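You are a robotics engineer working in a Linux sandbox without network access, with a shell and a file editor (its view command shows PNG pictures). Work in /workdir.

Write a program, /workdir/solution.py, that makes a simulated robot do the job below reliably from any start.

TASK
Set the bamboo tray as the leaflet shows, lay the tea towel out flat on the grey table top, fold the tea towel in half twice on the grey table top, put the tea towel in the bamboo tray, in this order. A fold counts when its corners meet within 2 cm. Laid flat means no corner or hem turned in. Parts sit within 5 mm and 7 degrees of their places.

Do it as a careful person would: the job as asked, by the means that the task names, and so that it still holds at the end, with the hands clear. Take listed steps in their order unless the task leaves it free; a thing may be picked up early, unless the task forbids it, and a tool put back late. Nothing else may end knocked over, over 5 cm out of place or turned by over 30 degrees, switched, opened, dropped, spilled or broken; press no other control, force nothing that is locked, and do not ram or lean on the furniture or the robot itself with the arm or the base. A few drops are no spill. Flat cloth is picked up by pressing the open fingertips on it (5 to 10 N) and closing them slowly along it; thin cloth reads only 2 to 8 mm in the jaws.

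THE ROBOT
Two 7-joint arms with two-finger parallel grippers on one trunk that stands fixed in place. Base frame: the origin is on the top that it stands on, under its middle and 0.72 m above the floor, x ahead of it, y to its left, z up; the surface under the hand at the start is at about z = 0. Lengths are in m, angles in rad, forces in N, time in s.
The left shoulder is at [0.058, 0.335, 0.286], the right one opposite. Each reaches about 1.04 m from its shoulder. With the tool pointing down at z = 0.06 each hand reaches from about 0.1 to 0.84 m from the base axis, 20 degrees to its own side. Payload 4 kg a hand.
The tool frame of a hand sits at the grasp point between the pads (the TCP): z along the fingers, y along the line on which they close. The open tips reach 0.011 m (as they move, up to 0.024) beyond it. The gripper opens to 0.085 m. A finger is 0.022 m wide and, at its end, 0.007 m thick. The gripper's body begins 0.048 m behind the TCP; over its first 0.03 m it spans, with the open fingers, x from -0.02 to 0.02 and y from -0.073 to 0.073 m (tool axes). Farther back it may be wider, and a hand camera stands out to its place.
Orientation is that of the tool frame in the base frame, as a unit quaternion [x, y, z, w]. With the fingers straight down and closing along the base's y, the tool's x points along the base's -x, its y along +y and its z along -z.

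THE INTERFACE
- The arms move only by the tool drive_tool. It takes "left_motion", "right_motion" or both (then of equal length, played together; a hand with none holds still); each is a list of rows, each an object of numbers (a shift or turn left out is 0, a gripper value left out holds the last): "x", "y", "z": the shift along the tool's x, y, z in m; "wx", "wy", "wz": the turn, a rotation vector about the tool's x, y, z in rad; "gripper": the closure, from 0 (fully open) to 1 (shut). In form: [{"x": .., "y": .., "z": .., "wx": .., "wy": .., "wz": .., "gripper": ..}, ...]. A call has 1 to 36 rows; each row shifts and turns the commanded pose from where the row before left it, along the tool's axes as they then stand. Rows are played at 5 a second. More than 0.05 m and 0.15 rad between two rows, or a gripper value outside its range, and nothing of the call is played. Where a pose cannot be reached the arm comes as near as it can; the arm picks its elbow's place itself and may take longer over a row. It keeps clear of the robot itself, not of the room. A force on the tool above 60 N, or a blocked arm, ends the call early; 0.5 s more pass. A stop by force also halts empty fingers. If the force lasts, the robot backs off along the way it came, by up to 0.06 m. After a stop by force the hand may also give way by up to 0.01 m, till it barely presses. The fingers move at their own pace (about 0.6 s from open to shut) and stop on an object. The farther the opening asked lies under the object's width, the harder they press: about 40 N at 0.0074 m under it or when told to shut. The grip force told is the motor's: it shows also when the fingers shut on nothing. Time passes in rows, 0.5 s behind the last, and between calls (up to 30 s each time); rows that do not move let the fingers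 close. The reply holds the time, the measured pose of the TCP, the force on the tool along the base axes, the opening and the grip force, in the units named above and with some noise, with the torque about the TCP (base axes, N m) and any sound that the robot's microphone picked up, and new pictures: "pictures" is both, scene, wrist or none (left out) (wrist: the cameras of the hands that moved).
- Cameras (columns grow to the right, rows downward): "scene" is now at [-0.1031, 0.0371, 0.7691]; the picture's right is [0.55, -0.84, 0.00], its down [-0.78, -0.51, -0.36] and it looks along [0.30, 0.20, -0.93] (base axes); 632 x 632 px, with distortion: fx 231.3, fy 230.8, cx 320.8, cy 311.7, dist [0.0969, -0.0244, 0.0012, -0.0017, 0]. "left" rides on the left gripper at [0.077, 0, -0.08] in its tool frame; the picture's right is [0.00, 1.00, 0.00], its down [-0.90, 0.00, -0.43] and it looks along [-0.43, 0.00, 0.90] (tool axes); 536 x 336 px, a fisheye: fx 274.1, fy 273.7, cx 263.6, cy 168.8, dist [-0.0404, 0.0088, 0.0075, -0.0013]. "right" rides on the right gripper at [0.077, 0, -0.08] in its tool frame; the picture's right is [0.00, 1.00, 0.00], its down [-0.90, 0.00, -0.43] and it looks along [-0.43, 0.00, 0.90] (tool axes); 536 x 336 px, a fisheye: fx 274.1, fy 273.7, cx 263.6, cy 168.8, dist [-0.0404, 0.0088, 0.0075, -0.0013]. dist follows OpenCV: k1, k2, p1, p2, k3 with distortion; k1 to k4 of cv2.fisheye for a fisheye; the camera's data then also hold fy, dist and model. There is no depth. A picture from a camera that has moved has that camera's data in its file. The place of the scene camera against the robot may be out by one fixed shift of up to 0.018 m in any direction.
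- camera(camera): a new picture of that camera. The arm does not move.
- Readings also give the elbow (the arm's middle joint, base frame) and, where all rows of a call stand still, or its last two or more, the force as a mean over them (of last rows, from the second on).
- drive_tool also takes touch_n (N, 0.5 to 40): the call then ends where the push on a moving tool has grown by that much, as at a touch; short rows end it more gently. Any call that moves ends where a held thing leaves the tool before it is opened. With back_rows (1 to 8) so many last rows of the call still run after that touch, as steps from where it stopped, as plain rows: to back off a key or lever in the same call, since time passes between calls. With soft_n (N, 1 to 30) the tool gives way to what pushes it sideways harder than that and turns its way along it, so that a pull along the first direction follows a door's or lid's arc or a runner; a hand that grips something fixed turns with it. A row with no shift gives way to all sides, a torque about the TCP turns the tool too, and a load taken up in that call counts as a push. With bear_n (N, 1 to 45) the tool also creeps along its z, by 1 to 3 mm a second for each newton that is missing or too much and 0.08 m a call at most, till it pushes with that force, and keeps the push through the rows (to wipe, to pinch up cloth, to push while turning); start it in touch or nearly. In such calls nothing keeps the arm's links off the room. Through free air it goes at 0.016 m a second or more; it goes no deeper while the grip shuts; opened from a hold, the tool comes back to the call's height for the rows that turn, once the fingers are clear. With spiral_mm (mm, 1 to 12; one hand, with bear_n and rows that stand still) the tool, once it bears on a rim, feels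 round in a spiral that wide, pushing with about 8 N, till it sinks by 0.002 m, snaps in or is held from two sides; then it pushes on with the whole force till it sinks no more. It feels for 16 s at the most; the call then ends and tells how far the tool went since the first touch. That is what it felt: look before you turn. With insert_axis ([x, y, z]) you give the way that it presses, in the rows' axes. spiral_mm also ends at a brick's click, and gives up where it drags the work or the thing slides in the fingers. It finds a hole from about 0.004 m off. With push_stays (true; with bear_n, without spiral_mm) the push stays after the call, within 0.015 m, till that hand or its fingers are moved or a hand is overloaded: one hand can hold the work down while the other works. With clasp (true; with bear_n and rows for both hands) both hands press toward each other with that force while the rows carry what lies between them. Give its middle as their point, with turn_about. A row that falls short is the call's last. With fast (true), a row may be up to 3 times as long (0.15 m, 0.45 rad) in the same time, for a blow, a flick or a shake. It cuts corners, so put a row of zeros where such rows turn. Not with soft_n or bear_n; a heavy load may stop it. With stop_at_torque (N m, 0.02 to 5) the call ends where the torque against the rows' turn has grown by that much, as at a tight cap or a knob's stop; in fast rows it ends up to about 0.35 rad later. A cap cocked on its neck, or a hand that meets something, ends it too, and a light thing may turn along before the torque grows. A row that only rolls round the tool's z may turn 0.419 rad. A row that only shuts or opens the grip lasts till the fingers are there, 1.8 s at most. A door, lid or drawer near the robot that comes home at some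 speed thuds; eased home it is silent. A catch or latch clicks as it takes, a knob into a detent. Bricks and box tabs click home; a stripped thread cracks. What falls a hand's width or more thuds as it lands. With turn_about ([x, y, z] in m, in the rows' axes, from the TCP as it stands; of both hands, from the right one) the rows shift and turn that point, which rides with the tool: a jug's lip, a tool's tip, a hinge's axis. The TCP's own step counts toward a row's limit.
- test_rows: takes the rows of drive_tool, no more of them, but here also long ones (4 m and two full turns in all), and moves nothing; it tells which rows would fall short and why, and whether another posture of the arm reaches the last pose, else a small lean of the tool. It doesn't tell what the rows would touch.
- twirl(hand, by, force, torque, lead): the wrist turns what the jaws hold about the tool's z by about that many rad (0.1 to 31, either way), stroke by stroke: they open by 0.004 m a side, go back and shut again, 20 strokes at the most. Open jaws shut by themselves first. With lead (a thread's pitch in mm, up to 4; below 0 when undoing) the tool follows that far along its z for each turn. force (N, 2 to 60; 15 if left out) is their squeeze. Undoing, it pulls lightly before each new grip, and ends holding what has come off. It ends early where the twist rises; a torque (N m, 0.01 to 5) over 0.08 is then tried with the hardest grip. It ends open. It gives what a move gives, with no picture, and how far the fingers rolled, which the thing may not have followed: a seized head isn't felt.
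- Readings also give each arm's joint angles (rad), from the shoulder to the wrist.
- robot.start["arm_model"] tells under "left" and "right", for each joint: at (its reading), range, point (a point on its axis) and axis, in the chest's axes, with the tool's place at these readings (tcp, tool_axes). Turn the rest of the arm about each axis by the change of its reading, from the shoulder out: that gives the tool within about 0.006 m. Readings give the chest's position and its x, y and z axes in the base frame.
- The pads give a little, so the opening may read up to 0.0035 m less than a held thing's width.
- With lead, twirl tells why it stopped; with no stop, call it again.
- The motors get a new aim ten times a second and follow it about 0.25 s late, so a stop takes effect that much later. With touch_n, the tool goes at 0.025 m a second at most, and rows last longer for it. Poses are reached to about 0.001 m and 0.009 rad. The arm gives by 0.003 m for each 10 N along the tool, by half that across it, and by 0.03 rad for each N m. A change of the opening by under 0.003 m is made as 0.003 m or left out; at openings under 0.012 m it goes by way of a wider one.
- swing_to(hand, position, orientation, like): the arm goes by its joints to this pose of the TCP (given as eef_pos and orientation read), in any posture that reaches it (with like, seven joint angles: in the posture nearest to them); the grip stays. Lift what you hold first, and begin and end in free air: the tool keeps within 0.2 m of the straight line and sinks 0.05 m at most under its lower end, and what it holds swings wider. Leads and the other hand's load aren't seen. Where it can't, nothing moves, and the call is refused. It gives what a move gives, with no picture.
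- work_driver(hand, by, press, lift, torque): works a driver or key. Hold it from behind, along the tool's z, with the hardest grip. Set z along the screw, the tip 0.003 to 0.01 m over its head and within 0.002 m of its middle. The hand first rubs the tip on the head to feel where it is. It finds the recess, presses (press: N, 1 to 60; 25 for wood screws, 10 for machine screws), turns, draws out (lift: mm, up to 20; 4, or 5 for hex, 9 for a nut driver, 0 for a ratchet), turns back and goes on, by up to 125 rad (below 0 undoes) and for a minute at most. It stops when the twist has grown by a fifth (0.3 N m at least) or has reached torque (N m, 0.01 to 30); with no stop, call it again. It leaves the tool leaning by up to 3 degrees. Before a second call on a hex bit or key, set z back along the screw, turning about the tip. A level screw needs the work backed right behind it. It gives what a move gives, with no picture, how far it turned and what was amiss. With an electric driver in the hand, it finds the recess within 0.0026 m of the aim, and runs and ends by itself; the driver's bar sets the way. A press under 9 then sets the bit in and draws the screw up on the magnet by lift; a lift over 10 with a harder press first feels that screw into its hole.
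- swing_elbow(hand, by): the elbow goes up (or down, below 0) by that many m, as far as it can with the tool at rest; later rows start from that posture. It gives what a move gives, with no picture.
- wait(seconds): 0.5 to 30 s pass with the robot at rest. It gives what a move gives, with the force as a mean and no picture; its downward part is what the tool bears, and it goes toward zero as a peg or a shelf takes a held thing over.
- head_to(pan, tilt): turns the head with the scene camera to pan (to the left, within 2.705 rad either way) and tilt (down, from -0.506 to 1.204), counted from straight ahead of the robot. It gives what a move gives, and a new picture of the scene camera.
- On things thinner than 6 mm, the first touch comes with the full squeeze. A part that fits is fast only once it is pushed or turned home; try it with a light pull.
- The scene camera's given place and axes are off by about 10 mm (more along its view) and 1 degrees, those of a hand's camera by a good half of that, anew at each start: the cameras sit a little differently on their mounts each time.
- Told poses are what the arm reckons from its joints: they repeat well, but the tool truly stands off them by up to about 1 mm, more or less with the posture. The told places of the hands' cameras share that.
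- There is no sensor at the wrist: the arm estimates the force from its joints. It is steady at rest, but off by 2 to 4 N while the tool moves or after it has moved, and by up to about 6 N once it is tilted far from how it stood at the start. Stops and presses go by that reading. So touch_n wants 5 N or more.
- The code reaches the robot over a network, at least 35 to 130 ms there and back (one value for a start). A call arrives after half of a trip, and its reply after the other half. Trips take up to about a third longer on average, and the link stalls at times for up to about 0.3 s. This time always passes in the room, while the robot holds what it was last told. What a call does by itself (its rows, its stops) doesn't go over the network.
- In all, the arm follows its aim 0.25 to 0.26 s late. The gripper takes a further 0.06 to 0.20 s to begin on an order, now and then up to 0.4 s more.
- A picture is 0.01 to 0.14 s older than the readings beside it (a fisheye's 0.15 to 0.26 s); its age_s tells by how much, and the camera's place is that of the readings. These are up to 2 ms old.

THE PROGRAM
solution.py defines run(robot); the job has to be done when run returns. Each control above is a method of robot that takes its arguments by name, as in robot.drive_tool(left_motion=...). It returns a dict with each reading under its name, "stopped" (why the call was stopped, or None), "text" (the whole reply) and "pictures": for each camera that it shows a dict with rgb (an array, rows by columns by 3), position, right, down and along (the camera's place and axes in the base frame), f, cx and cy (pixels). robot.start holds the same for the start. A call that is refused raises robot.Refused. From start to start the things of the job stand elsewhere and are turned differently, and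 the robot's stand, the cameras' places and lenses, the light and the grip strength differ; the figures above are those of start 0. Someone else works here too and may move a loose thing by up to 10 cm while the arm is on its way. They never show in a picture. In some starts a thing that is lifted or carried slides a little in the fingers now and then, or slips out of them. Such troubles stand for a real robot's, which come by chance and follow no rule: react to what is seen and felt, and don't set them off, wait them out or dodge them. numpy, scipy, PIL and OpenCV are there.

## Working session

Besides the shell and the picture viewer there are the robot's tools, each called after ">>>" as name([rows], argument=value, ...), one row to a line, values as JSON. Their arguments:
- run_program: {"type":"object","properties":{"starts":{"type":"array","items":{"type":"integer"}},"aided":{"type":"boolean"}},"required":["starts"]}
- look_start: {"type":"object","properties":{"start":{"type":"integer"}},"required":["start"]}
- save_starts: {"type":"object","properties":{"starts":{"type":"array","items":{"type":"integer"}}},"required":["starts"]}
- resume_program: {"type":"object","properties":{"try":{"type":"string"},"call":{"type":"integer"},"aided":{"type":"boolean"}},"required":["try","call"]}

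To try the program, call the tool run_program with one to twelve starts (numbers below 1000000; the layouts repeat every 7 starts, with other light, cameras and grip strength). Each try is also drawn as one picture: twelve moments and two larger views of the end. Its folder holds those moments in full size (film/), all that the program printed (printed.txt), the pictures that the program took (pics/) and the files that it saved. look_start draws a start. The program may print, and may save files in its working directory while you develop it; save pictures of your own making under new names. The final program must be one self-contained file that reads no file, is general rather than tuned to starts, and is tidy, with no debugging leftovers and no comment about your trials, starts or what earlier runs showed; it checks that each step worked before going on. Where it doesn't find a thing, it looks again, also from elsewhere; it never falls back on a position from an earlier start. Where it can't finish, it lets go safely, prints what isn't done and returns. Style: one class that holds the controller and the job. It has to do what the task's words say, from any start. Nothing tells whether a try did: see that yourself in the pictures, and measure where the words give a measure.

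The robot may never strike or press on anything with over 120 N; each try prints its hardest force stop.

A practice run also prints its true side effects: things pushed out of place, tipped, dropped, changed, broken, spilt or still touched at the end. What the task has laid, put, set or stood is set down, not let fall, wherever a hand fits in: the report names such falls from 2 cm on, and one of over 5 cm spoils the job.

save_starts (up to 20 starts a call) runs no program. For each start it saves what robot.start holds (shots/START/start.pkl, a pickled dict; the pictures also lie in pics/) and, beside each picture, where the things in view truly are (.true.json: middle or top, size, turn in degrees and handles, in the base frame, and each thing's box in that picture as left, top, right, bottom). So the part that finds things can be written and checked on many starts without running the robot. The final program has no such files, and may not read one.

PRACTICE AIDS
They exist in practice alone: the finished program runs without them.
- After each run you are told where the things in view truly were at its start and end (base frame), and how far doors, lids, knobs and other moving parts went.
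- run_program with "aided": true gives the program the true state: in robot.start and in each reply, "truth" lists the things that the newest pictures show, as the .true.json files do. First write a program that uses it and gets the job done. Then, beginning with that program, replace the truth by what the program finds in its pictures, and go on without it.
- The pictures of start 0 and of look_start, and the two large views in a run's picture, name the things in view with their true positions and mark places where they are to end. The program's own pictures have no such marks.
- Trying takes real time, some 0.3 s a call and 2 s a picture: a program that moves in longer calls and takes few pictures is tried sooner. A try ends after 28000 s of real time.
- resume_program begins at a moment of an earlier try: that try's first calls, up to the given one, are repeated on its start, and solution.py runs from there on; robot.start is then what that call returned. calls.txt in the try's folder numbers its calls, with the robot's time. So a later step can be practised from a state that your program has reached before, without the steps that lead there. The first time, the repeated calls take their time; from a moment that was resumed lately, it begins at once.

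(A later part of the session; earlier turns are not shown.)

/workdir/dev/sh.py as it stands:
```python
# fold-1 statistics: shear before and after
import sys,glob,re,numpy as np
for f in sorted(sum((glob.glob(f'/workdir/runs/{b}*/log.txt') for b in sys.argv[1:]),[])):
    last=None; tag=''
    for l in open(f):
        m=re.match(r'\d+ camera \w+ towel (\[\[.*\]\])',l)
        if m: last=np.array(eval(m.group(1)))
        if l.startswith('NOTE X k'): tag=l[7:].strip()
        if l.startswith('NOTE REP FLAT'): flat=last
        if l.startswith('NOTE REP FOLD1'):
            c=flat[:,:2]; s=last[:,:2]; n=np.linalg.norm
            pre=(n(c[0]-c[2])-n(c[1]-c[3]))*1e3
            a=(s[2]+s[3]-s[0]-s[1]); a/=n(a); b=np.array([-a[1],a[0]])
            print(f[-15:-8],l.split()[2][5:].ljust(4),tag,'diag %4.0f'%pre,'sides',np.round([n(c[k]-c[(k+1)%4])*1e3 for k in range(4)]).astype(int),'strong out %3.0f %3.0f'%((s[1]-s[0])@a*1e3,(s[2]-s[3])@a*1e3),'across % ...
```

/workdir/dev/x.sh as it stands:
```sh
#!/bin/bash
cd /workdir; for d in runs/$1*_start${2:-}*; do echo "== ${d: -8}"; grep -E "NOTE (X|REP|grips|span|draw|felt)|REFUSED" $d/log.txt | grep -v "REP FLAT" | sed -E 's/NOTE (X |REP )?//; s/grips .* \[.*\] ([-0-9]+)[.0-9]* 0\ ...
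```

>>> run_program(starts=[86,87,88,89,90,91,92,93,94,95,96,97], aided=true)

```text
start 86: the program ran to its end; ended at 859 s after 455 calls; force stops 0; side effects: none; picture: runs/057_start86/film.png
truly, at the start (base frame, m): brewing cup middle [0.408, 0.128, 0.037], turned 36.0 degrees; steel infuser middle [0.279, 0.033, 0.032], turned 36.0 degrees; china lid middle [0.4, 0.02, 0.021], turned 36.0 degrees; tasting bowl middle [0.328, -0.033, 0.027], turned 36.0 degrees; sample jar middle [0.467, 0.065, 0.032], turned 36.0 degrees; sand timer middle [0.341, 0.084, 0.042], turned 36.0 degrees; tea towel middle [0.589, 0.655, 0.017], its own corners [[0.648, 0.542, 0.001], [0.747, 0.611, 0.001], [0.558, 0.821, 0.001], [0.446, 0.727, 0.001]], 43% lying open; grey table top top [0.235, 0.288, 0.0], turned -135.0 degrees; bamboo tray top [0.589, 0.309, 0.006], turned 45.0 degrees; short parts board middle [0.367, 0.048, 0.003], turned 36.0 degrees; tasting leaflet middle [0.219, 0.565, 0.133], turned 40.0 degrees; bamboo tray middle [0.56, 0.338, 0.012], turned 45.0 degrees
truly, at the end (base frame, m): brewing cup middle [0.413, 0.352, 0.037], turned 61.0 degrees; steel infuser middle [0.414, 0.351, 0.052], turned 90.0 degrees; china lid middle [0.414, 0.35, 0.086], turned 65.0 degrees; tasting bowl middle [0.468, 0.409, 0.027], turned 70.0 degrees; sample jar middle [0.517, 0.457, 0.032], turned 65.0 degrees; sand timer middle [0.554, 0.494, 0.042], turned 65.0 degrees; tea towel middle [0.579, 0.307, 0.013], its own corners [[0.539, 0.208, 0.013], [0.544, 0.203, 0.01], [0.547, 0.202, 0.009], [0.545, 0.21, 0.007]], 27% lying open; grey table top top [0.235, 0.288, 0.0], turned -135.0 degrees; bamboo tray top [0.589, 0.309, 0.006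], turned 45.0 degrees; bamboo tray middle [0.56, 0.338, 0.012], turned 45.0 degrees; tasting leaflet middle [0.219, 0.565, 0.133], turned 40.0 degrees

start 87: the program ran to its end; ended at 941 s after 466 calls; force stops 0; side effects: none; picture: runs/057_start87/film.png
truly, at the start (base frame, m): brewing cup middle [0.368, 0.116, 0.037], turned 48.0 degrees; steel infuser middle [0.261, -0.003, 0.032], turned 48.0 degrees; china lid middle [0.382, 0.009, 0.021], turned 48.0 degrees; tasting bowl middle [0.322, -0.058, 0.027], turned 48.0 degrees; sample jar middle [0.438, 0.066, 0.032], turned 48.0 degrees; sand timer middle [0.311, 0.06, 0.042], turned 48.0 degrees; tea towel middle [0.588, 0.655, 0.017], its own corners [[0.648, 0.542, 0.001], [0.746, 0.611, 0.001], [0.558, 0.821, 0.001], [0.446, 0.727, 0.001]], 43% lying open; grey table top top [0.235, 0.289, 0.0], turned -135.0 degrees; bamboo tray top [0.589, 0.309, 0.006], turned 45.0 degrees; short parts board middle [0.344, 0.03, 0.003], turned 48.0 degrees; tasting leaflet middle [0.204, 0.595, 0.133], turned 58.0 degrees; bamboo tray middle [0.56, 0.338, 0.012], turned 45.0 degrees
truly, at the end (base frame, m): brewing cup middle [0.414, 0.353, 0.037], turned 77.0 degrees; steel infuser middle [0.413, 0.352, 0.052], turned 86.0 degrees; china lid middle [0.413, 0.352, 0.086], turned 77.0 degrees; tasting bowl middle [0.469, 0.409, 0.027], turned 76.0 degrees; sample jar middle [0.518, 0.458, 0.032], turned 77.0 degrees; sand timer middle [0.555, 0.494, 0.042], turned 77.0 degrees; tea towel middle [0.263, 0.143, 0.006], its own corners [[0.2, 0.028, 0.004], [0.107, 0.006, 0.001], [0.454, 0.097, 0.002], [0.357, 0.333, 0.017]], 63% lying open; grey table top top [0.235, 0.289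, 0.0], turned -135.0 degrees; bamboo tray top [0.589, 0.309, 0.006], turned 45.0 degrees; bamboo tray middle [0.56, 0.338, 0.012], turned 45.0 degrees; tasting leaflet middle [0.204, 0.595, 0.133], turned 58.0 degrees

start 88: the program ran to its end; ended at 1147 s after 548 calls; force stops 0; side effects: none; picture: runs/057_start88/film.png
truly, at the start (base frame, m): brewing cup middle [0.408, 0.124, 0.037], turned 40.0 degrees; steel infuser middle [0.286, 0.02, 0.032], turned 40.0 degrees; china lid middle [0.408, 0.016, 0.021], turned 40.0 degrees; tasting bowl middle [0.339, -0.042, 0.027], turned 40.0 degrees; sample jar middle [0.471, 0.065, 0.032], turned 40.0 degrees; sand timer middle [0.344, 0.076, 0.042], turned 40.0 degrees; tea towel middle [0.588, 0.655, 0.017], its own corners [[0.648, 0.542, 0.001], [0.746, 0.611, 0.001], [0.558, 0.821, 0.001], [0.446, 0.727, 0.001]], 43% lying open; grey table top top [0.235, 0.289, 0.0], turned -135.0 degrees; bamboo tray top [0.589, 0.309, 0.006], turned 45.0 degrees; short parts board middle [0.373, 0.041, 0.003], turned 40.0 degrees; bamboo tray middle [0.56, 0.338, 0.012], turned 45.0 degrees; tasting leaflet middle [0.189, 0.62, 0.133], turned 41.0 degrees
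truly, at the end (base frame, m): brewing cup middle [0.414, 0.352, 0.037], turned 68.0 degrees; steel infuser middle [0.414, 0.351, 0.052], turned 88.0 degrees; china lid middle [0.414, 0.351, 0.086], turned 68.0 degrees; tasting bowl middle [0.47, 0.407, 0.027], turned 69.0 degrees; sample jar middle [0.519, 0.456, 0.032], turned 69.0 degrees; sand timer middle [0.555, 0.493, 0.042], turned 69.0 degrees; tea towel middle [0.613, 0.329, 0.012], its own corners [[0.638, 0.247, 0.007], [0.638, 0.254, 0.015], [0.571, 0.199, 0.013], [0.549, 0.207, 0.014]], 30% lying open; grey table top top [0.235, 0.289, 0.0], turned -135.0 degrees; bamboo tray top [0.589, 0.307, 0.006], turned 45.0 degrees; bamboo tray middle [0.56, 0.336, 0.012], turned 45.0 degrees; tasting leaflet middle [0.189, 0.62, 0.133], turned 41.0 degrees

start 89: the program ran to its end; ended at 934 s after 469 calls; force stops 0; side effects: none; picture: runs/057_start89/film.png
truly, at the start (base frame, m): brewing cup middle [0.388, 0.118, 0.037], turned 35.0 degrees; steel infuser middle [0.258, 0.025, 0.032], turned 35.0 degrees; china lid middle [0.379, 0.01, 0.021], turned 35.0 degrees; tasting bowl middle [0.306, -0.042, 0.027], turned 35.0 degrees; sample jar middle [0.446, 0.054, 0.032], turned 35.0 degrees; sand timer middle [0.32, 0.075, 0.042], turned 35.0 degrees; tea towel middle [0.588, 0.655, 0.017], its own corners [[0.648, 0.542, 0.001], [0.746, 0.611, 0.001], [0.558, 0.821, 0.001], [0.446, 0.727, 0.001]], 43% lying open; grey table top top [0.235, 0.289, 0.0], turned -135.0 degrees; bamboo tray top [0.589, 0.309, 0.006], turned 45.0 degrees; short parts board middle [0.346, 0.039, 0.003], turned 35.0 degrees; tasting leaflet middle [0.223, 0.575, 0.133], turned 53.0 degrees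; bamboo tray middle [0.56, 0.338, 0.012], turned 45.0 degrees
truly, at the end (base frame, m): brewing cup middle [0.414, 0.353, 0.037], turned 63.0 degrees; steel infuser middle [0.413, 0.353, 0.052], turned 113.0 degrees; china lid middle [0.413, 0.353, 0.086], turned 72.0 degrees; tasting bowl middle [0.469, 0.41, 0.027], turned 65.0 degrees; sample jar middle [0.518, 0.458, 0.032], turned 64.0 degrees; sand timer middle [0.555, 0.495, 0.042], turned 64.0 degrees; tea towel middle [0.321, 0.124, 0.002], its own corners [[0.106, 0.135, 0.001], [0.289, 0.344, 0.001], [0.538, 0.098, 0.015], [0.344, -0.095, 0.001]], 98% lying open; grey table top top [0.235, 0.289, 0.0], turned -135.0 degrees; bamboo tray top [0.589, 0.309, 0.006], turned 45.0 degrees; bamboo tray middle [0.56, 0.338, 0.012], turned 45.0 degrees; tasting leaflet middle [0.223, 0.575, 0.133], turned 53.0 degrees

start 90: the program ran to its end; ended at 959 s after 459 calls; force stops 0; side effects: none; picture: runs/057_start90/film.png
truly, at the start (base frame, m): brewing cup middle [0.402, 0.113, 0.037], turned 34.0 degrees; steel infuser middle [0.27, 0.023, 0.032], turned 34.0 degrees; china lid middle [0.391, 0.006, 0.021], turned 34.0 degrees; tasting bowl middle [0.316, -0.045, 0.027], turned 34.0 degrees; sample jar middle [0.458, 0.048, 0.032], turned 34.0 degrees; sand timer middle [0.333, 0.072, 0.042], turned 34.0 degrees; tea towel middle [0.588, 0.655, 0.017], its own corners [[0.648, 0.542, 0.001], [0.746, 0.611, 0.001], [0.558, 0.821, 0.001], [0.446, 0.727, 0.001]], 43% lying open; grey table top top [0.235, 0.289, 0.0], turned -135.0 degrees; bamboo tray top [0.589, 0.309, 0.006], turned 45.0 degrees; short parts board middle [0.359, 0.035, 0.003], turned 34.0 degrees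; tasting leaflet middle [0.206, 0.612, 0.133], turned 45.0 degrees; bamboo tray middle [0.56, 0.338, 0.012], turned 45.0 degrees
truly, at the end (base frame, m): brewing cup middle [0.414, 0.354, 0.037], turned 63.0 degrees; steel infuser middle [0.413, 0.354, 0.052], turned 83.0 degrees; china lid middle [0.413, 0.355, 0.086], turned 63.0 degrees; tasting bowl middle [0.469, 0.41, 0.027], turned 63.0 degrees; sample jar middle [0.517, 0.459, 0.032], turned 63.0 degrees; sand timer middle [0.555, 0.495, 0.042], turned 63.0 degrees; tea towel middle [0.584, 0.306, 0.011], its own corners [[0.569, 0.196, 0.013], [0.575, 0.205, 0.017], [0.563, 0.198, 0.007], [0.566, 0.195, 0.011]], 28% lying open; grey table top top [0.235, 0.289, 0.0], turned -135.0 degrees; bamboo tray top [0.589, 0.309, 0.006], turned 45.0 degrees; bamboo tray middle [0.56, 0.338, 0.012], turned 45.0 degrees; tasting leaflet middle [0.206, 0.612, 0.133], turned 45.0 degrees

start 91: the program ran to its end; ended at 880 s after 435 calls; force stops 0; side effects: none; picture: runs/057_start91/film.png
truly, at the start (base frame, m): brewing cup middle [0.418, 0.117, 0.037], turned 32.0 degrees; steel infuser middle [0.283, 0.031, 0.032], turned 32.0 degrees; china lid middle [0.403, 0.01, 0.021], turned 32.0 degrees; tasting bowl middle [0.327, -0.038, 0.027], turned 32.0 degrees; sample jar middle [0.472, 0.051, 0.032], turned 32.0 degrees; sand timer middle [0.348, 0.079, 0.042], turned 32.0 degrees; tea towel middle [0.588, 0.655, 0.017], its own corners [[0.648, 0.542, 0.001], [0.746, 0.611, 0.001], [0.558, 0.821, 0.001], [0.446, 0.727, 0.001]], 43% lying open; grey table top top [0.235, 0.289, 0.0], turned -135.0 degrees; bamboo tray top [0.589, 0.309, 0.006], turned 45.0 degrees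; tasting leaflet middle [0.189, 0.602, 0.133], turned 45.0 degrees; short parts board middle [0.372, 0.041, 0.003], turned 32.0 degrees; bamboo tray middle [0.56, 0.338, 0.012], turned 45.0 degrees
truly, at the end (base frame, m): brewing cup middle [0.413, 0.353, 0.037], turned 61.0 degrees; steel infuser middle [0.414, 0.353, 0.052], turned 9.0 degrees; china lid middle [0.415, 0.354, 0.086], turned 57.0 degrees; tasting bowl middle [0.469, 0.409, 0.027], turned 61.0 degrees; sample jar middle [0.517, 0.457, 0.032], turned 61.0 degrees; sand timer middle [0.555, 0.495, 0.042], turned 60.0 degrees; tea towel middle [0.583, 0.305, 0.011], its own corners [[0.57, 0.201, 0.02], [0.554, 0.204, 0.027], [0.558, 0.201, 0.025], [0.557, 0.212, 0.019]], 28% lying open; grey table top top [0.235, 0.289, 0.0], turned -135.0 degrees; bamboo tray top [0.589, 0.309, 0.006], turned 45.0 degrees; bamboo tray middle [0.56, 0.338, 0.012], turned 45.0 degrees; tasting leaflet middle [0.189, 0.602, 0.133], turned 45.0 degrees

start 92: the program ran to its end; ended at 937 s after 445 calls; force stops 0; side effects: none; picture: runs/057_start92/film.png
truly, at the start (base frame, m): brewing cup middle [0.396, 0.122, 0.037], turned 40.0 degrees; steel infuser middle [0.274, 0.019, 0.032], turned 40.0 degrees; china lid middle [0.396, 0.014, 0.021], turned 40.0 degrees; tasting bowl middle [0.327, -0.044, 0.027], turned 40.0 degrees; sample jar middle [0.459, 0.064, 0.032], turned 40.0 degrees; sand timer middle [0.332, 0.074, 0.042], turned 40.0 degrees; tea towel middle [0.588, 0.655, 0.017], its own corners [[0.648, 0.542, 0.001], [0.746, 0.611, 0.001], [0.558, 0.821, 0.001], [0.446, 0.727, 0.001]], 43% lying open; grey table top top [0.235, 0.289, 0.0], turned -135.0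 degrees; bamboo tray top [0.589, 0.309, 0.006], turned 45.0 degrees; short parts board middle [0.361, 0.04, 0.003], turned 40.0 degrees; tasting leaflet middle [0.227, 0.585, 0.133], turned 46.0 degrees; bamboo tray middle [0.56, 0.338, 0.012], turned 45.0 degrees
truly, at the end (base frame, m): brewing cup middle [0.413, 0.353, 0.037], turned 69.0 degrees; steel infuser middle [0.412, 0.354, 0.052], turned 90.0 degrees; china lid middle [0.413, 0.354, 0.086], turned 68.0 degrees; tasting bowl middle [0.47, 0.41, 0.027], turned 69.0 degrees; sample jar middle [0.518, 0.458, 0.032], turned 69.0 degrees; sand timer middle [0.555, 0.494, 0.042], turned 69.0 degrees; tea towel middle [0.309, 0.13, 0.003], its own corners [[0.38, 0.301, 0.001], [0.504, 0.196, 0.007], [0.303, -0.09, 0.005], [0.107, 0.073, 0.017]], 86% lying open; grey table top top [0.235, 0.289, 0.0], turned -135.0 degrees; bamboo tray top [0.589, 0.309, 0.006], turned 45.0 degrees; bamboo tray middle [0.56, 0.338, 0.012], turned 45.0 degrees; tasting leaflet middle [0.227, 0.585, 0.133], turned 46.0 degrees

start 93: the program ran to its end; ended at 938 s after 461 calls; force stops 0; side effects: none; picture: runs/057_start93/film.png
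truly, at the start (base frame, m): brewing cup middle [0.408, 0.128, 0.037], turned 36.0 degrees; steel infuser middle [0.279, 0.033, 0.032], turned 36.0 degrees; china lid middle [0.4, 0.02, 0.021], turned 36.0 degrees; tasting bowl middle [0.328, -0.033, 0.027], turned 36.0 degrees; sample jar middle [0.467, 0.065, 0.032], turned 36.0 degrees; sand timer middle [0.341, 0.084, 0.042], turned 36.0 degrees; tea towel middle [0.589, 0.655, 0.017], its own corners [[0.648, 0.542, 0.001], [0.747, 0.611, 0.001], [0.558, 0.821, 0.001], [0.446, 0.727, 0.001]], 43% lying open; grey table top top [0.235, 0.288, 0.0], turned -135.0 degrees; bamboo tray top [0.589, 0.309, 0.006], turned 45.0 degrees; short parts board middle [0.367, 0.048, 0.003], turned 36.0 degrees; tasting leaflet middle [0.219, 0.565, 0.133], turned 40.0 degrees; bamboo tray middle [0.56, 0.338, 0.012], turned 45.0 degrees
truly, at the end (base frame, m): brewing cup middle [0.413, 0.353, 0.037], turned 65.0 degrees; steel infuser middle [0.414, 0.352, 0.052], turned 17.0 degrees; china lid middle [0.415, 0.351, 0.086], turned 65.0 degrees; tasting bowl middle [0.469, 0.408, 0.027], turned 66.0 degrees; sample jar middle [0.518, 0.457, 0.032], turned 65.0 degrees; sand timer middle [0.555, 0.494, 0.042], turned 65.0 degrees; tea towel middle [0.355, 0.097, 0.006], its own corners [[0.503, 0.15, 0.001], [0.28, 0.301, 0.023], [0.48, 0.037, 0.012], [0.29, -0.115, 0.004]], 55% lying open; grey table top top [0.235, 0.288, 0.0], turned -135.0 degrees; bamboo tray top [0.589, 0.309, 0.006], turned 45.0 degrees; bamboo tray middle [0.56, 0.338, 0.012], turned 45.0 degrees; tasting leaflet middle [0.219, 0.565, 0.133], turned 40.0 degrees

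start 94: the program ran to its end; ended at 853 s after 413 calls; force stops 0; side effects: none; picture: runs/057_start94/film.png
truly, at the start (base frame, m): brewing cup middle [0.368, 0.116, 0.037], turned 48.0 degrees; steel infuser middle [0.261, -0.003, 0.032], turned 48.0 degrees; china lid middle [0.382, 0.009, 0.021], turned 48.0 degrees; tasting bowl middle [0.322, -0.058, 0.027], turned 48.0 degrees; sample jar middle [0.438, 0.066, 0.032], turned 48.0 degrees; sand timer middle [0.311, 0.06, 0.042], turned 48.0 degrees; tea towel middle [0.589, 0.655, 0.017], its own corners [[0.648, 0.542, 0.001], [0.747, 0.611, 0.001], [0.558, 0.821, 0.001], [0.446, 0.727, 0.001]], 43% lying open; grey table top top [0.235, 0.288, 0.0], turned -135.0 degrees; bamboo tray top [0.589, 0.309, 0.006], turned 45.0 degrees; short parts board middle [0.344, 0.03, 0.003], turned 48.0 degrees; bamboo tray middle [0.56, 0.338, 0.012], turned 45.0 degrees; tasting leaflet middle [0.204, 0.595, 0.133], turned 58.0 degrees
truly, at the end (base frame, m): brewing cup middle [0.413, 0.354, 0.037], turned 77.0 degrees; steel infuser middle [0.413, 0.355, 0.052], turned 86.0 degrees; china lid middle [0.413, 0.355, 0.086], turned 74.0 degrees; tasting bowl middle [0.47, 0.41, 0.027], turned 77.0 degrees; sample jar middle [0.516, 0.457, 0.032], turned 77.0 degrees; sand timer middle [0.554, 0.495, 0.042], turned 78.0 degrees; tea towel middle [0.58, 0.306, 0.011], its own corners [[0.562, 0.2, 0.013], [0.556, 0.202, 0.01], [0.553, 0.197, 0.009], [0.552, 0.203, 0.007]], 28% lying open; grey table top top [0.235, 0.288, 0.0], turned -135.0 degrees; bamboo tray top [0.588, 0.308, 0.006], turned 45.0 degrees; bamboo tray middle [0.56, 0.337, 0.012], turned 45.0 degrees; tasting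 leaflet middle [0.204, 0.595, 0.133], turned 58.0 degrees

start 95: the program ran to its end; ended at 1159 s after 539 calls; force stops 0; side effects: none; picture: runs/057_start95/film.png
truly, at the start (base frame, m): brewing cup middle [0.408, 0.124, 0.037], turned 40.0 degrees; steel infuser middle [0.286, 0.02, 0.032], turned 40.0 degrees; china lid middle [0.408, 0.016, 0.021], turned 40.0 degrees; tasting bowl middle [0.339, -0.042, 0.027], turned 40.0 degrees; sample jar middle [0.471, 0.065, 0.032], turned 40.0 degrees; sand timer middle [0.344, 0.076, 0.042], turned 40.0 degrees; tea towel middle [0.588, 0.655, 0.017], its own corners [[0.648, 0.542, 0.001], [0.746, 0.611, 0.001], [0.558, 0.821, 0.001], [0.446, 0.727, 0.001]], 43% lying open; grey table top top [0.235, 0.289, 0.0], turned -135.0 degrees; bamboo tray top [0.589, 0.309, 0.006], turned 45.0 degrees; short parts board middle [0.373, 0.041, 0.003], turned 40.0 degrees; tasting leaflet middle [0.189, 0.62, 0.133], turned 41.0 degrees; bamboo tray middle [0.56, 0.338, 0.012], turned 45.0 degrees
truly, at the end (base frame, m): brewing cup middle [0.413, 0.354, 0.037], turned 69.0 degrees; steel infuser middle [0.412, 0.353, 0.052], turned 89.0 degrees; china lid middle [0.413, 0.354, 0.086], turned 69.0 degrees; tasting bowl middle [0.469, 0.41, 0.027], turned 69.0 degrees; sample jar middle [0.517, 0.458, 0.032], turned 69.0 degrees; sand timer middle [0.554, 0.495, 0.042], turned 69.0 degrees; tea towel middle [0.576, 0.305, 0.011], its own corners [[0.556, 0.187, 0.014], [0.56, 0.205, 0.017], [0.553, 0.202, 0.007], [0.559, 0.199, 0.013]], 27% lying open; grey table top top [0.235, 0.289, 0.0], turned -135.0 degrees; bamboo tray top [0.589, 0.309, 0.006], turned 45.0 degrees; bamboo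 tray middle [0.56, 0.338, 0.012], turned 45.0 degrees; tasting leaflet middle [0.189, 0.62, 0.133], turned 41.0 degrees

start 96: the program ran to its end; ended at 868 s after 406 calls; force stops 0; side effects: none; picture: runs/057_start96/film.png
truly, at the start (base frame, m): brewing cup middle [0.388, 0.118, 0.037], turned 35.0 degrees; steel infuser middle [0.258, 0.025, 0.032], turned 35.0 degrees; china lid middle [0.379, 0.01, 0.021], turned 35.0 degrees; tasting bowl middle [0.306, -0.042, 0.027], turned 35.0 degrees; sample jar middle [0.446, 0.054, 0.032], turned 35.0 degrees; sand timer middle [0.32, 0.075, 0.042], turned 35.0 degrees; tea towel middle [0.589, 0.655, 0.017], its own corners [[0.648, 0.542, 0.001], [0.747, 0.611, 0.001], [0.558, 0.821, 0.001], [0.446, 0.727, 0.001]], 43% lying open; grey table top top [0.235, 0.288, 0.0], turned -135.0 degrees; bamboo tray top [0.589, 0.309, 0.006], turned 45.0 degrees; short parts board middle [0.346, 0.039, 0.003], turned 35.0 degrees; tasting leaflet middle [0.224, 0.575, 0.133], turned 53.0 degrees; bamboo tray middle [0.56, 0.338, 0.012], turned 45.0 degrees
truly, at the end (base frame, m): brewing cup middle [0.413, 0.352, 0.037], turned 62.0 degrees; steel infuser middle [0.414, 0.351, 0.052], turned 92.0 degrees; china lid middle [0.415, 0.35, 0.086], turned 71.0 degrees; tasting bowl middle [0.469, 0.409, 0.027], turned 68.0 degrees; sample jar middle [0.517, 0.456, 0.032], turned 65.0 degrees; sand timer middle [0.554, 0.494, 0.042], turned 64.0 degrees; tea towel middle [0.586, 0.307, 0.011], its own corners [[0.561, 0.202, 0.008], [0.557, 0.212, 0.007], [0.564, 0.199, 0.011], [0.557, 0.192, 0.009]], 29% lying open; grey table top top [0.235, 0.288, 0.0], turned -135.0 degrees;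 bamboo tray top [0.589, 0.309, 0.006], turned 45.0 degrees; bamboo tray middle [0.56, 0.338, 0.012], turned 45.0 degrees; tasting leaflet middle [0.224, 0.575, 0.133], turned 53.0 degrees

start 97: the program ran to its end; ended at 964 s after 462 calls; force stops 0; side effects: none; picture: runs/057_start97/film.png
truly, at the start (base frame, m): brewing cup middle [0.402, 0.113, 0.037], turned 34.0 degrees; steel infuser middle [0.27, 0.023, 0.032], turned 34.0 degrees; china lid middle [0.391, 0.006, 0.021], turned 34.0 degrees; tasting bowl middle [0.316, -0.045, 0.027], turned 34.0 degrees; sample jar middle [0.458, 0.048, 0.032], turned 34.0 degrees; sand timer middle [0.333, 0.072, 0.042], turned 34.0 degrees; tea towel middle [0.588, 0.655, 0.017], its own corners [[0.648, 0.542, 0.001], [0.746, 0.611, 0.001], [0.558, 0.821, 0.001], [0.446, 0.727, 0.001]], 43% lying open; grey table top top [0.235, 0.289, 0.0], turned -135.0 degrees; bamboo tray top [0.589, 0.309, 0.006], turned 45.0 degrees; short parts board middle [0.359, 0.035, 0.003], turned 34.0 degrees; tasting leaflet middle [0.206, 0.612, 0.133], turned 45.0 degrees; bamboo tray middle [0.56, 0.338, 0.012], turned 45.0 degrees
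truly, at the end (base frame, m): brewing cup middle [0.414, 0.354, 0.037], turned 63.0 degrees; steel infuser middle [0.414, 0.353, 0.052], turned 82.0 degrees; china lid middle [0.414, 0.353, 0.086], turned 63.0 degrees; tasting bowl middle [0.468, 0.409, 0.027], turned 63.0 degrees; sample jar middle [0.518, 0.458, 0.032], turned 63.0 degrees; sand timer middle [0.554, 0.494, 0.042], turned 63.0 degrees; tea towel middle [0.359, 0.127, 0.007], its own corners [[0.47, -0.066, -0.005], [0.306, -0.014, 0.003], [0.305, 0.302, 0.001], [0.268, 0.154, 0.001]], 53% lying open; grey table top top [0.235, 0.289, 0.0], turned -135.0 degrees; bamboo tray top [0.589, 0.309, 0.006], turned 45.0 degrees; bamboo tray middle [0.56, 0.338, 0.012], turned 45.0 degrees; tasting leaflet middle [0.206, 0.612, 0.133], turned 45.0 degrees
```

```bash
cd /workdir; dev/x.sh 057 | sed -E 's/ z \[([^]]*)\]/ z\1/; s/HUNG [^k]* 0\.[0-9]+ 0\.[0-9]+//' | cut -c1-230; python3 dev/sh.py 057
```

```text
== _start86
draw .47 g69:38 s42 .56 g77:31 s31
  open 303 0:-1/3/z1 1*6/-2/z12 2*6/11/z16 3:-1/-1/z2 seen 4/8 R
  iron 315 0:-1/3/z1 1*3/-1/z9 2*4/5/z13 3:2/2/z2 seen 2/8  g4:31 s31
  open 332 0:-1/4/z1 1*3/1/z9 2*1/3/z7 3:1/-0/z2 seen 2/3 R
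  iron 344 0:-1/-1/z1 1*4/0/z8 2*1/2/z7 3:1/1/z2 seen 1/3 R k 0.34 
  FOLD1 361 01:-12/5|14 23:8/-4|11 z7 13 7 1 0.51 0.017
  IRON1 373 01:-10/7|13 23:7/-3|10 z5 10 8 1 0.53 0.017 felt -0.001
  FOLD2 399 01:-8/-1|9 02:-11/-7|14 03:-3/-10|11 12:-3/-6|6 13:6/-8|10 23:8/-3|9 z6 3 3 1 0.27 0.038
  IRON2 407 01:-8/-2|9 02:-12/-8|15 03:-3/-11|13 12:-4/-6|7 13:5/-9|11 23:9/-4|10 z6 3 3 1 0.26 0.038 TURNED 421 01:8/1|11 02:12/5|15 03:5/11|14 12:4/4|6 13:-3/10|10 23:-7/6|9 z [3 -5 -5 -5] 0.26 0.038 felt 0.0029 TURNED 439 01:7/
  STOWED 455 01:0/-7|8 02:1/-10|11 03:6/-3|9 12:1/-3|3 13:6/4|8 23:4/7|8 z13 10 9 7 0.27 0.04 
== _start87
draw .49 g66:38 s42 .6 g79:30 s30
  open 249 0:-3/4/z1 1*7/-3/z16 2*0/3/z8 3:2/-0/z2 seen 2/3 R
  iron 261 0:-3/2/z1 1*4/-2/z12 2*-0/1/z6 3:2/1/z2 seen 1/3 R k 0.17 
  FOLD1 278 01:-4/11|17 23:8/-10|14 z1 13 7 1 0.52 0.019
  IRON1 290 01:-4/11|16 23:8/-6|11 z1 12 6 1 0.52 0.02 felt -0.0016
  FOLD2 316 01:-1/-3|4 02:-4/-9|10 03:4/-15|16 12:-2/-6|7 13:5/-12|13 23:7/-6|9 z5 3 2 1 0.27 0.03
  IRON2 324 01:0/-1|2 02:-2/-8|9 03:6/-14|16 12:-2/-6|7 13:6/-13|14 23:8/-6|10 z5 3 2 1 0.26 0.03 TURNED 338 01:-3/1|4 02:-3/7|8 03:-10/13|16 12:0/6|6 13:-7/11|13 23:-7/6|9 z [-2 -5 -4 -4] 0.26 0.028 felt 0.0051 TURNED 356 01:-4/2
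  STOWED 387 01:-4/2|5 02:-4/7|8 03:-11/12|16 12:-1/5|5 13:-7/10|13 23:-6/5|8 z-8 -11 -9 -8 0.26 0.028 draw .29 draw .38 g64:33 s35 .59 g7:26 s32 .63 end time 
== _start88
draw .47 g65:37 s42 .59 g79:31 s31
  open 250 0:-3/5/z1 1*3/-3/z14 2*0/1/z1 3:2/1/z1 seen 2/3 R
  iron 262 0:-3/3/z1 1*1/-1/z9 2*1/0/z4 3:2/1/z1 seen 1/3 R k 0.17 
  FOLD1 279 01:-3/8|13 23:7/-8|12 z1 11 5 1 0.52 0.02 felt -0.0009
  FOLD2 305 01:-1/-5|9 02:-1/-6|11 03:4/-14|18 12:-1/-1|1 13:5/-9|11 23:6/-8|10 z12 4 3 1 0.27 0.028
  IRON2 313 01:-1/-5|5 02:-0/-6|6 03:6/-14|16 12:1/-1|1 13:6/-9|12 23:6/-8|10 z5 4 3 1 0.26 0.028 TURNED 327 01:-2/4|4 02:-6/3|6 03:-11/11|16 12:-4/-1|4 13:-9/8|12 23:-6/8|10 z [-5 -5 -6 -6] 0.26 0.025 felt 0.0013
  STOWED 343 01:1/4|5 02:0/7|7 03:9/12|15 12:-1/3|3 13:8/8|11 23:9/5|11 z10 9 9 7 0.27 0.03 draw .43 g69:38 s42 .59 g9:31 s31
  open 400 0:-2/-5/z4 1*-2/-2/z1 2*9/5/z16 3:4/-1/z9 seen 2/3  g-2:30 s31 .87 g6:30 s30
  open 434 0:-1/0/z1 1*14/-4/z11 2*6/8/z3 3:-1/-2/z6 seen 4/8 R
  iron 446 0:-1/-0/z1 1*4/-4/z9 2*5/5/z2 3:0/-1/z6 seen 4/6 R k 0.17 
  FOLD1 463 01:-5/-9|14 23:3/0|3 z1 10 3 1 0.51 0.019
  IRON1 475 01:-2/-11|14 23:4/1|4 z1 10 2 1 0.53 0.019 felt -0.0008
  FOLD2 510 01:-1/-10|12 02:-1/11|15 03:5/9|20 12:1/21|21 13:6/19|23 23:6/-1|9 z1 7 11 18 0.29 0.022
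  IRON2 518 01:-1/-7|8 02:-7/16|18 03:16/25|31 12:-6/23|24 13:17/33|37 23:23/10|25 z1 4 7 10 0.29 0.025 TURNED 532 01:1/8|8 02:8/-14|17 03:-13/-26|29 12:8/-22|23 13:-14/-34|37 23:-22/-12|25 z [1 4 3 1] 0.28 0.025 felt 0.0011
  STOWED 548 01:5/5|11 02:-81/13|83 03:-91/35|98 12:-86/8|87 13:-96/30|101 23:-10/21|23 z7 15 13 14 0.3 0.032 
== _start89
draw .46 g69:38 s42 .58 g75:30 s31
  open 304 0:3/0/z8 1*5/-2/z12 2*2/0/z1 3:2/1/z2 seen 2/3 R
  iron 316 0:1/1/z8 1*3/-1/z10 2*1/1/z1 3:2/1/z2 seen 1/2 R k 0.17 
  FOLD1 333 01:-3/4|13 23:9/-4|10 z1 13 1 1 0.51 0.017 felt 0.0001
  FOLD2 359 01:-3/-1|10 02:-4/3|13 03:4/-3|13 12:-1/4|5 13:7/-1|7 23:8/-6|10 z13 3 1 1 0.28 0.023
  IRON2 367 01:-1/-3|6 02:-2/2|8 03:6/-3|9 12:-1/5|5 13:7/0|7 23:8/-5|9 z8 3 1 1 0.27 0.023 TURNED 381 01:-2/2|7 02:-1/-1|13 03:-9/4|15 12:1/-4|8 13:-7/1|9 23:-8/5|9 z [7 1 -6 -4] 0.26 0.022 felt 0.0002
  STOWED 397 01:1/2|8 02:-6/4|12 03:-1/11|15 12:-7/1|7 13:-2/9|10 23:5/8|9 z17 9 7 7 0.28 0.028 draw .3 draw .43 g78:17 s17 .62 g98:23 s24
  open 469 0*17/-18/z1 1*-1/1/z1 2:1/-0/z15 3:0/0/z1 seen 11/12  end time 
== _start90
draw .49 g71:38 s42 .58 g83:31 s32
  open 249 0:1/-3/z1 1*8/-3/z15 2*8/9/z18 3:3/-0/z4 seen 8/9  g0:31 s33
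  open 266 0*-3/-1/z8 1:2/0/z1 2:-3/-7/z2 3*1/-4/z9 seen 14/5 R
  iron 278 0*-2/-0/z5 1:4/1/z1 2:-1/-7/z3 3*-4/1/z3 seen 15/6 R g1:32 s33
  open 295 0:-0/2/z1 1*9/-4/z17 2*7/7/z17 3:1/1/z3 seen 7/8 R
  iron 307 0:1/-8/z1 1*7/-3/z14 2*8/7/z17 3:2/1/z3 seen 6/7  g-0:31 s32
  open 325 0:-0/-0/z1 1*2/2/z11 2*4/3/z13 3:2/2/z3 seen 2/3 R
  iron 337 0:1/-2/z1 1*3/1/z10 2*1/3/z11 3:0/2/z3 seen 2/3  g-2:32 s32
  open 354 0*-1/-2/z9 1:1/-1/z1 2:1/-2/z1 3*13/-1/z18 seen 3/8 R
  iron 366 0*-3/-0/z5 1:1/-1/z1 2:0/-3/z1 3*2/-1/z14 seen 2/2 R k 0.34 
  FOLD1 383 01:4/0|7 23:-1/-3|10 z9 4 8 18 0.52 0.018
  IRON1 395 01:6/-1|8 23:-1/-3|11 z7 3 5 16 0.52 0.016 felt 0.0006
  FOLD2 421 01:4/-7|8 02:2/2|8 03:-1/-0|2 12:-2/9|13 13:-6/7|10 23:-4/-2|7 z10 12 3 9 0.28 0.02
  IRON2 429 01:4/-6|7 02:4/2|6 03:-1/1|2 12:0/8|10 13:-4/7|9 23:-4/-1|5 z7 8 2 5 0.27 0.02 TURNED 443 01:-5/6|9 02:-5/-1|13 03:0/-1|2 12:0/-7|17 13:5/-8|11 23:5/-1|11 z [5 9 -7 3] 0.27 0.019 felt 0.0008
  STOWED 459 01:11/2|12 02:-3/6|9 03:-3/1|4 12:-13/4|17 13:-13/-1|15 23:0/-4|6 z13 17 7 11 0.28 0.026 
== _start91
draw .6 g39:37 s42 .57 g94:23 s24
  open 263 0:1/-2/z4 1:1/-1/z1 2*1/6/z1 3*7/-4/z15 seen 5/7  g82:30 s30
  open 280 0:1/3/z1 1*6/-4/z16 2*8/2/z15 3:3/1/z3 seen 3/3 R
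  iron 292 0:5/-2/z1 1*3/-2/z13 2*7/1/z15 3:2/0/z3 seen 26/29  g-4:31 s31 .84 g-6:32 s32
  open 326 0:1/2/z1 1*20/-9/z17 2*4/3/z15 3:16/4/z4 seen 15/16 R
  iron 342 0:0/3/z1 1*7/-4/z14 2*3/2/z12 3:14/5/z6 seen 8/9 R k 0.17 
  FOLD1 359 01:5/-4|17 23:-1/-6|27 z1 17 32 6 0.51 0.032
  IRON1 371 01:8/-3|17 23:10/-11|23 z3 17 19 1 0.52 0.019 felt 0.0006
  FOLD2 397 01:10/13|17 02:6/10|13 03:16/-4|18 12:-4/-3|6 13:6/-17|19 23:10/-14|17 z11 7 4 2 0.27 0.035
  IRON2 405 01:11/11|16 02:6/8|11 03:16/-6|18 12:-5/-4|7 13:5/-18|19 23:10/-14|17 z8 7 4 2 0.26 0.036 TURNED 419 01:-11/-11|16 02:-7/-8|11 03:-18/6|19 12:4/3|6 13:-6/18|19 23:-11/15|18 z [6 6 3 2] 0.27 0.047 felt 0.0012
  STOWED 435 01:-9/13|18 02:-8/8|13 03:-1/17|17 12:1/-5|5 13:8/4|12 23:7/8|13 z20 27 25 19 0.28 0.028 
== _start92
draw .49 g69:38 s42 .57 g76:29 s30
  open 249 0:-0/0/z10 1*7/-2/z13 2*-1/2/z5 3:2/1/z2 seen 3/4 R
  iron 261 0:-0/-0/z11 1*3/-2/z10 2*-1/0/z2 3:3/0/z2 seen 1/3 R k 0.17 
  FOLD1 278 01:-5/8|14 23:7/-7|11 z1 12 5 1 0.51 0.02
  IRON1 290 01:-3/8|13 23:6/-4|7 z1 11 1 1 0.52 0.02 felt -0.0009
  FOLD2 316 01:-1/-1|12 02:-1/1|14 03:3/-4|16 12:-1/2|3 13:4/-4|6 23:4/-6|7 z16 4 2 1 0.27 0.022
  IRON2 324 01:2/-2|11 02:0/0|13 03:5/-6|16 12:-2/2|4 13:3/-4|6 23:5/-6|8 z15 4 2 1 0.27 0.022 TURNED 338 01:-4/2|12 02:-3/1|18 03:-8/6|21 12:1/-1|7 13:-4/4|9 23:-5/5|7 z [13 2 -5 -5] 0.26 0.022 felt 0.0007
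  STOWED 354 01:-1/6|13 02:-6/6|16 03:-1/11|19 12:-4/-0|5 13:0/6|6 23:4/6|7 z22 10 8 7 0.28 0.029 draw .51 g38:27 s41 .59 g87:23 s23 .76 g101:30 s31 .95 g7:31 s31 .86 end time 
== _start93
draw .47 g71:38 span 0.4 0.0024 0.0024 .59 g-13:21 s21 .65 g83:27 s28 .8 g99:23 s23
  open 297 0:-2/-3/z1 1:15/3/z3 2*-1/1/z1 3*4/1/z1 seen 18/13  g90:31 s31
  open 314 0*0/-1/z1 1:15/4/z1 2:-0/1/z1 3*0/-0/z1 seen 16/12 R
  iron 330 0*-4/-4/z1 1:4/1/z1 2:1/0/z1 3*1/-0/z1 seen 3/2 R k 0.34 
  FOLD1 347 01:6/4|8 23:-5/4|6 z3 1 6 7 0.53 0.014 felt 0.0002
  FOLD2 373 01:3/-23|24 02:1/-18|18 03:-3/-16|16 12:-1/4|8 13:-6/7|10 23:-4/3|5 z2 9 2 4 0.27 0.022
  IRON2 381 01:2/-21|21 02:4/-18|18 03:-1/-16|16 12:1/3|7 13:-4/5|7 23:-5/2|6 z1 7 1 3 0.27 0.021 TURNED 395 01:-1/16|22 02:-3/14|16 03:2/12|15 12:-2/-2|9 13:3/-4|9 23:5/-2|5 z [-10 5 -3 -2] 0.27 0.021 felt -0.0001
  STOWED 411 01:21/0|22 02:19/2|19 03:15/-2|15 12:-2/2|7 13:-6/-2|8 23:-4/-4|6 z7 14 8 10 0.28 0.024 draw .51 g64:36 .5 g64:34 s40 .55 end time 
== _start94
draw .48 g65:38 s42 .59 g84:31 s32
  open 250 0:-3/2/z1 1*4/-2/z13 2*5/4/z8 3:1/1/z1 seen 3/29 R
  iron 262 0:-2/1/z1 1*4/-1/z9 2*2/2/z7 3:2/1/z1 seen 14/29 R g2:32 s32
  open 279 0*-3/-3/z6 1:-1/-1/z1 2:2/-1/z8 3*10/4/z16 seen 5/6 R
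  iron 291 0*-4/-2/z2 1:0/-2/z1 2:3/-1/z8 3*5/-0/z12 seen 2/19 R g2:32 s32
  open 308 0:-3/1/z1 1*7/-2/z15 2*5/4/z16 3:2/1/z1 seen 4/29 R
  iron 320 0:-4/-0/z5 1*4/-2/z9 2*3/3/z11 3:2/1/z1 seen 17/16 R k 0.17 
  FOLD1 337 01:-1/1|10 23:3/-4|10 z2 12 14 5 0.51 0.018
  IRON1 349 01:-1/3|10 23:4/-3|10 z2 11 12 3 0.51 0.018 felt -0.0014
  FOLD2 375 01:-1/2|6 02:-4/6|10 03:2/2|9 12:-4/4|5 13:3/-0|4 23:6/-4|8 z10 4 3 1 0.27 0.023
  IRON2 383 01:2/2|5 02:-1/5|7 03:5/2|9 12:-3/3|4 13:3/-0|4 23:6/-3|7 z8 4 3 1 0.27 0.022 TURNED 397 01:-5/-4|7 02:-2/-6|10 03:-8/-3|12 12:3/-3|6 13:-4/1|6 23:-6/4|7 z [5 2 -3 -3] 0.27 0.019 felt -0.001
  STOWED 413 01:-3/6|7 02:-8/4|10 03:-5/9|12 12:-6/-1|6 13:-2/4|5 23:4/5|6 z13 10 9 7 0.28 0.028 
== _start95
draw .59 g40:37 s41 .55 g97:23 s23 .73 g95:30 s31 .97 g0:31 s32
  open 283 0:-0/-1/z1 1*9/-4/z17 2*2/2/z10 3:8/4/z2 seen 2/8 R
  iron 299 0:0/0/z1 1*5/-2/z12 2*0/0/z5 3:2/0/z1 seen 3/29 R g-1:32 s32
  open 316 0*-1/-6/z12 1:1/-0/z1 2:1/-1/z2 3*16/-3/z9 seen 3/14 R
  iron 328 0*-4/-1/z6 1:2/-1/z1 2:1/-1/z2 3*4/-5/z9 seen 1/18 R g-2:32 s32
  open 345 0:-3/1/z1 1*9/-5/z17 2*1/1/z11 3:3/4/z1 seen 2/16 R
  iron 357 0:-1/0/z1 1*4/-2/z12 2*1/-0/z6 3:3/4/z1 seen 6/29 R g-0:31 s31
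  open 374 0*-2/-5/z10 1:1/1/z1 2:1/-1/z3 3*20/-1/z16 seen 5/17 R .43 draw .38 g119:16 s15 .9 g86:31 s32
  open 434 0*-3/1/z7 1:2/1/z1 2:3/1/z9 3*9/-2/z9 seen 3/7 R
  iron 446 0*-4/-1/z5 1:3/1/z1 2:4/1/z8 3*4/-4/z6 seen 2/3 R k 0.17 
  FOLD1 463 01:10/4|11 23:-8/-3|13 z4 2 1 11 0.52 0.016
  IRON1 475 01:10/3|11 23:-4/-4|13 z5 2 1 12 0.51 0.016 felt -0.0001
  FOLD2 501 01:19/-11|22 02:11/-7|15 03:4/-11|12 12:-8/4|11 13:-15/-1|15 23:-7/-4|10 z7 8 1 7 0.27 0.023
  IRON2 509 01:14/-11|19 02:12/-8|15 03:5/-11|12 12:-2/4|8 13:-9/1|10 23:-7/-3|9 z4 8 1 5 0.28 0.022 TURNED 523 01:-11/11|18 02:-12/11|17 03:-6/10|12 12:-1/-1|15 13:6/-1|8 23:6/-1|12 z [-4 4 -11 -1] 0.27 0.021 felt 0.0008
  STOWED 539 01:16/10|19 02:8/13|17 03:11/6|12 12:-7/3|13 13:-5/-4|7 23:2/-6|9 z14 17 7 13 0.27 0.025 
== _start96
draw .48 g70:38 s42 .56 g77:28 s30 .9 g95:23 s23
  open 267 0*4/7/z12 1*0/5/z3 2:-0/-2/z2 3:6/-0/z3 seen 6/5  g95:31 s33
  open 284 0:-1/-4/z1 1*0/-2/z8 2*5/1/z10 3:5/-1/z1 seen 3/3 R
  iron 296 0:-3/-4/z1 1*-2/-2/z7 2*4/2/z9 3:5/-2/z1 seen 4/2  g-3:31 s31
  open 313 0*4/9/z18 1:-0/0/z1 2:4/-1/z1 3*13/-4/z16 seen 7/20 R
  iron 325 0*-2/5/z9 1:-0/0/z1 2:4/-2/z1 3*6/-1/z10 seen 2/2 R k 0.17 
  FOLD1 342 01:9/-4|15 23:1/2|7 z13 2 6 13 0.51 0.017 felt 0.0005
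  FOLD2 368 01:11/-4|12 02:-1/-1|12 03:-2/9|10 12:-12/4|19 13:-13/13|20 23:-1/10|13 z3 1 15 6 0.28 0.02
  IRON2 376 01:11/-4|11 02:-4/2|5 03:-5/9|10 12:-14/6|16 13:-16/13|20 23:-1/7|7 z1 1 4 2 0.29 0.021 TURNED 390 01:-11/5|12 02:2/-2|4 03:4/-9|10 12:13/-7|15 13:14/-14|20 23:1/-7|8 z [0 -1 3 0] 0.28 0.021 felt 0.0008
  STOWED 406 01:4/10|11 02:0/-4|5 03:-10/-4|11 12:-4/-14|15 13:-14/-14|20 23:-10/-0|10 z8 7 11 9 0.29 0.026 
== _start97
draw .49 g70:38 s42 .57 g75:31 s31
  open 249 0:-3/5/z1 1*3/-2/z13 2*2/-1/z1 3:4/1/z2 seen 2/4 R
  iron 261 0:-0/-1/z1 1*2/1/z8 2*1/-1/z1 3:5/1/z2 seen 2/4  g0:31 s31
  open 278 0:-2/5/z1 1*-0/3/z7 2*1/1/z1 3:5/1/z2 seen 2/4 R
  iron 290 0:-2/4/z1 1*0/3/z7 2*1/1/z1 3:5/1/z2 seen 3/4 R k 0.34 
  FOLD1 307 01:-2/1|6 23:6/-1|6 z3 9 1 1 0.52 0.017 felt 0.0008
  FOLD2 333 01:-3/3|4 02:-3/6|9 03:3/4|9 12:0/3|6 13:6/1|8 23:6/-1|6 z8 6 1 1 0.27 0.029
  IRON2 341 01:1/1|1 02:0/4|6 03:6/3|7 12:-1/4|5 13:5/2|6 23:6/-1|6 z5 4 1 1 0.27 0.024 TURNED 355 01:-3/-3|4 02:-5/-4|13 03:-11/-2|18 12:-2/-1|11 13:-8/1|15 23:-6/1|6 z [2 1 -10 -12] 0.28 0.021 felt 0.0015
  STOWED 371 01:-4/4|6 02:-10/6|12 03:-8/11|14 12:-6/1|7 13:-4/6|8 23:2/5|5 z12 11 7 7 0.28 0.029 draw .26 g37:24 s24 .42 g-11:23 s24 .73 g0:22 s22 .7 g99:21 s19 .53 end time 
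start86      k 0.34 diag   20 sides [278 357 275 352] strong out   5   4 across  12   8 hems [356 357] z [ 7 13  7  1] d 14 11
start87      k 0.17 diag   31 sides [275 357 278 354] strong out  11  10 across   4   9 hems [357 358] z [ 1 13  7  1] d 17 15
start88      k 0.17 diag   29 sides [277 353 278 353] strong out   8   8 across   3   7 hems [358 358] z [ 1 11  5  1] d 13 11
start88      k 0.17 diag   13 sides [275 345 280 355] strong out   9   0 across  -5  -2 hems [348 357] z [ 1 10  3  1] d 14 3
start89      k 0.17 diag   21 sides [276 356 280 352] strong out   4   4 across   3   9 hems [357 357] z [ 1 13  1  1] d 13 10
start90      k 0.34 diag   15 sides [280 362 275 353] strong out  -0   2 across  -4  -1 hems [360 358] z [ 9  4  8 18] d 6 10
start91      k 0.17 diag   16 sides [269 354 273 342] strong out  -4   6 across  -5  -1 hems [349 339] z [ 1 17 32  6] d 17 27
start92      k 0.17 diag   23 sides [277 355 277 353] strong out   8   7 across   5   7 hems [358 359] z [ 1 12  5  1] d 14 11
start93      k 0.34 diag   15 sides [276 357 275 360] strong out   4  -3 across  -7  -5 hems [356 363] z [3 1 6 7] d 8 6
start94      k 0.17 diag   16 sides [280 358 276 354] strong out   2   4 across   1   3 hems [359 357] z [ 2 12 14  5] d 10 10
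start95      k 0.17 diag    9 sides [278 356 275 353] strong out   5   2 across -10  -8 hems [355 358] z [ 4  2  1 11] d 11 13
start96      k 0.17 diag   18 sides [278 357 274 359] strong out   4   2 across   9   0 hems [358 360] z [13  2  6 13] d 15 7
start97      k 0.34 diag   25 sides [281 355 276 356] strong out   1   1 across   2   6 hems [357 357] z [3 9 1 1] d 6 6
```

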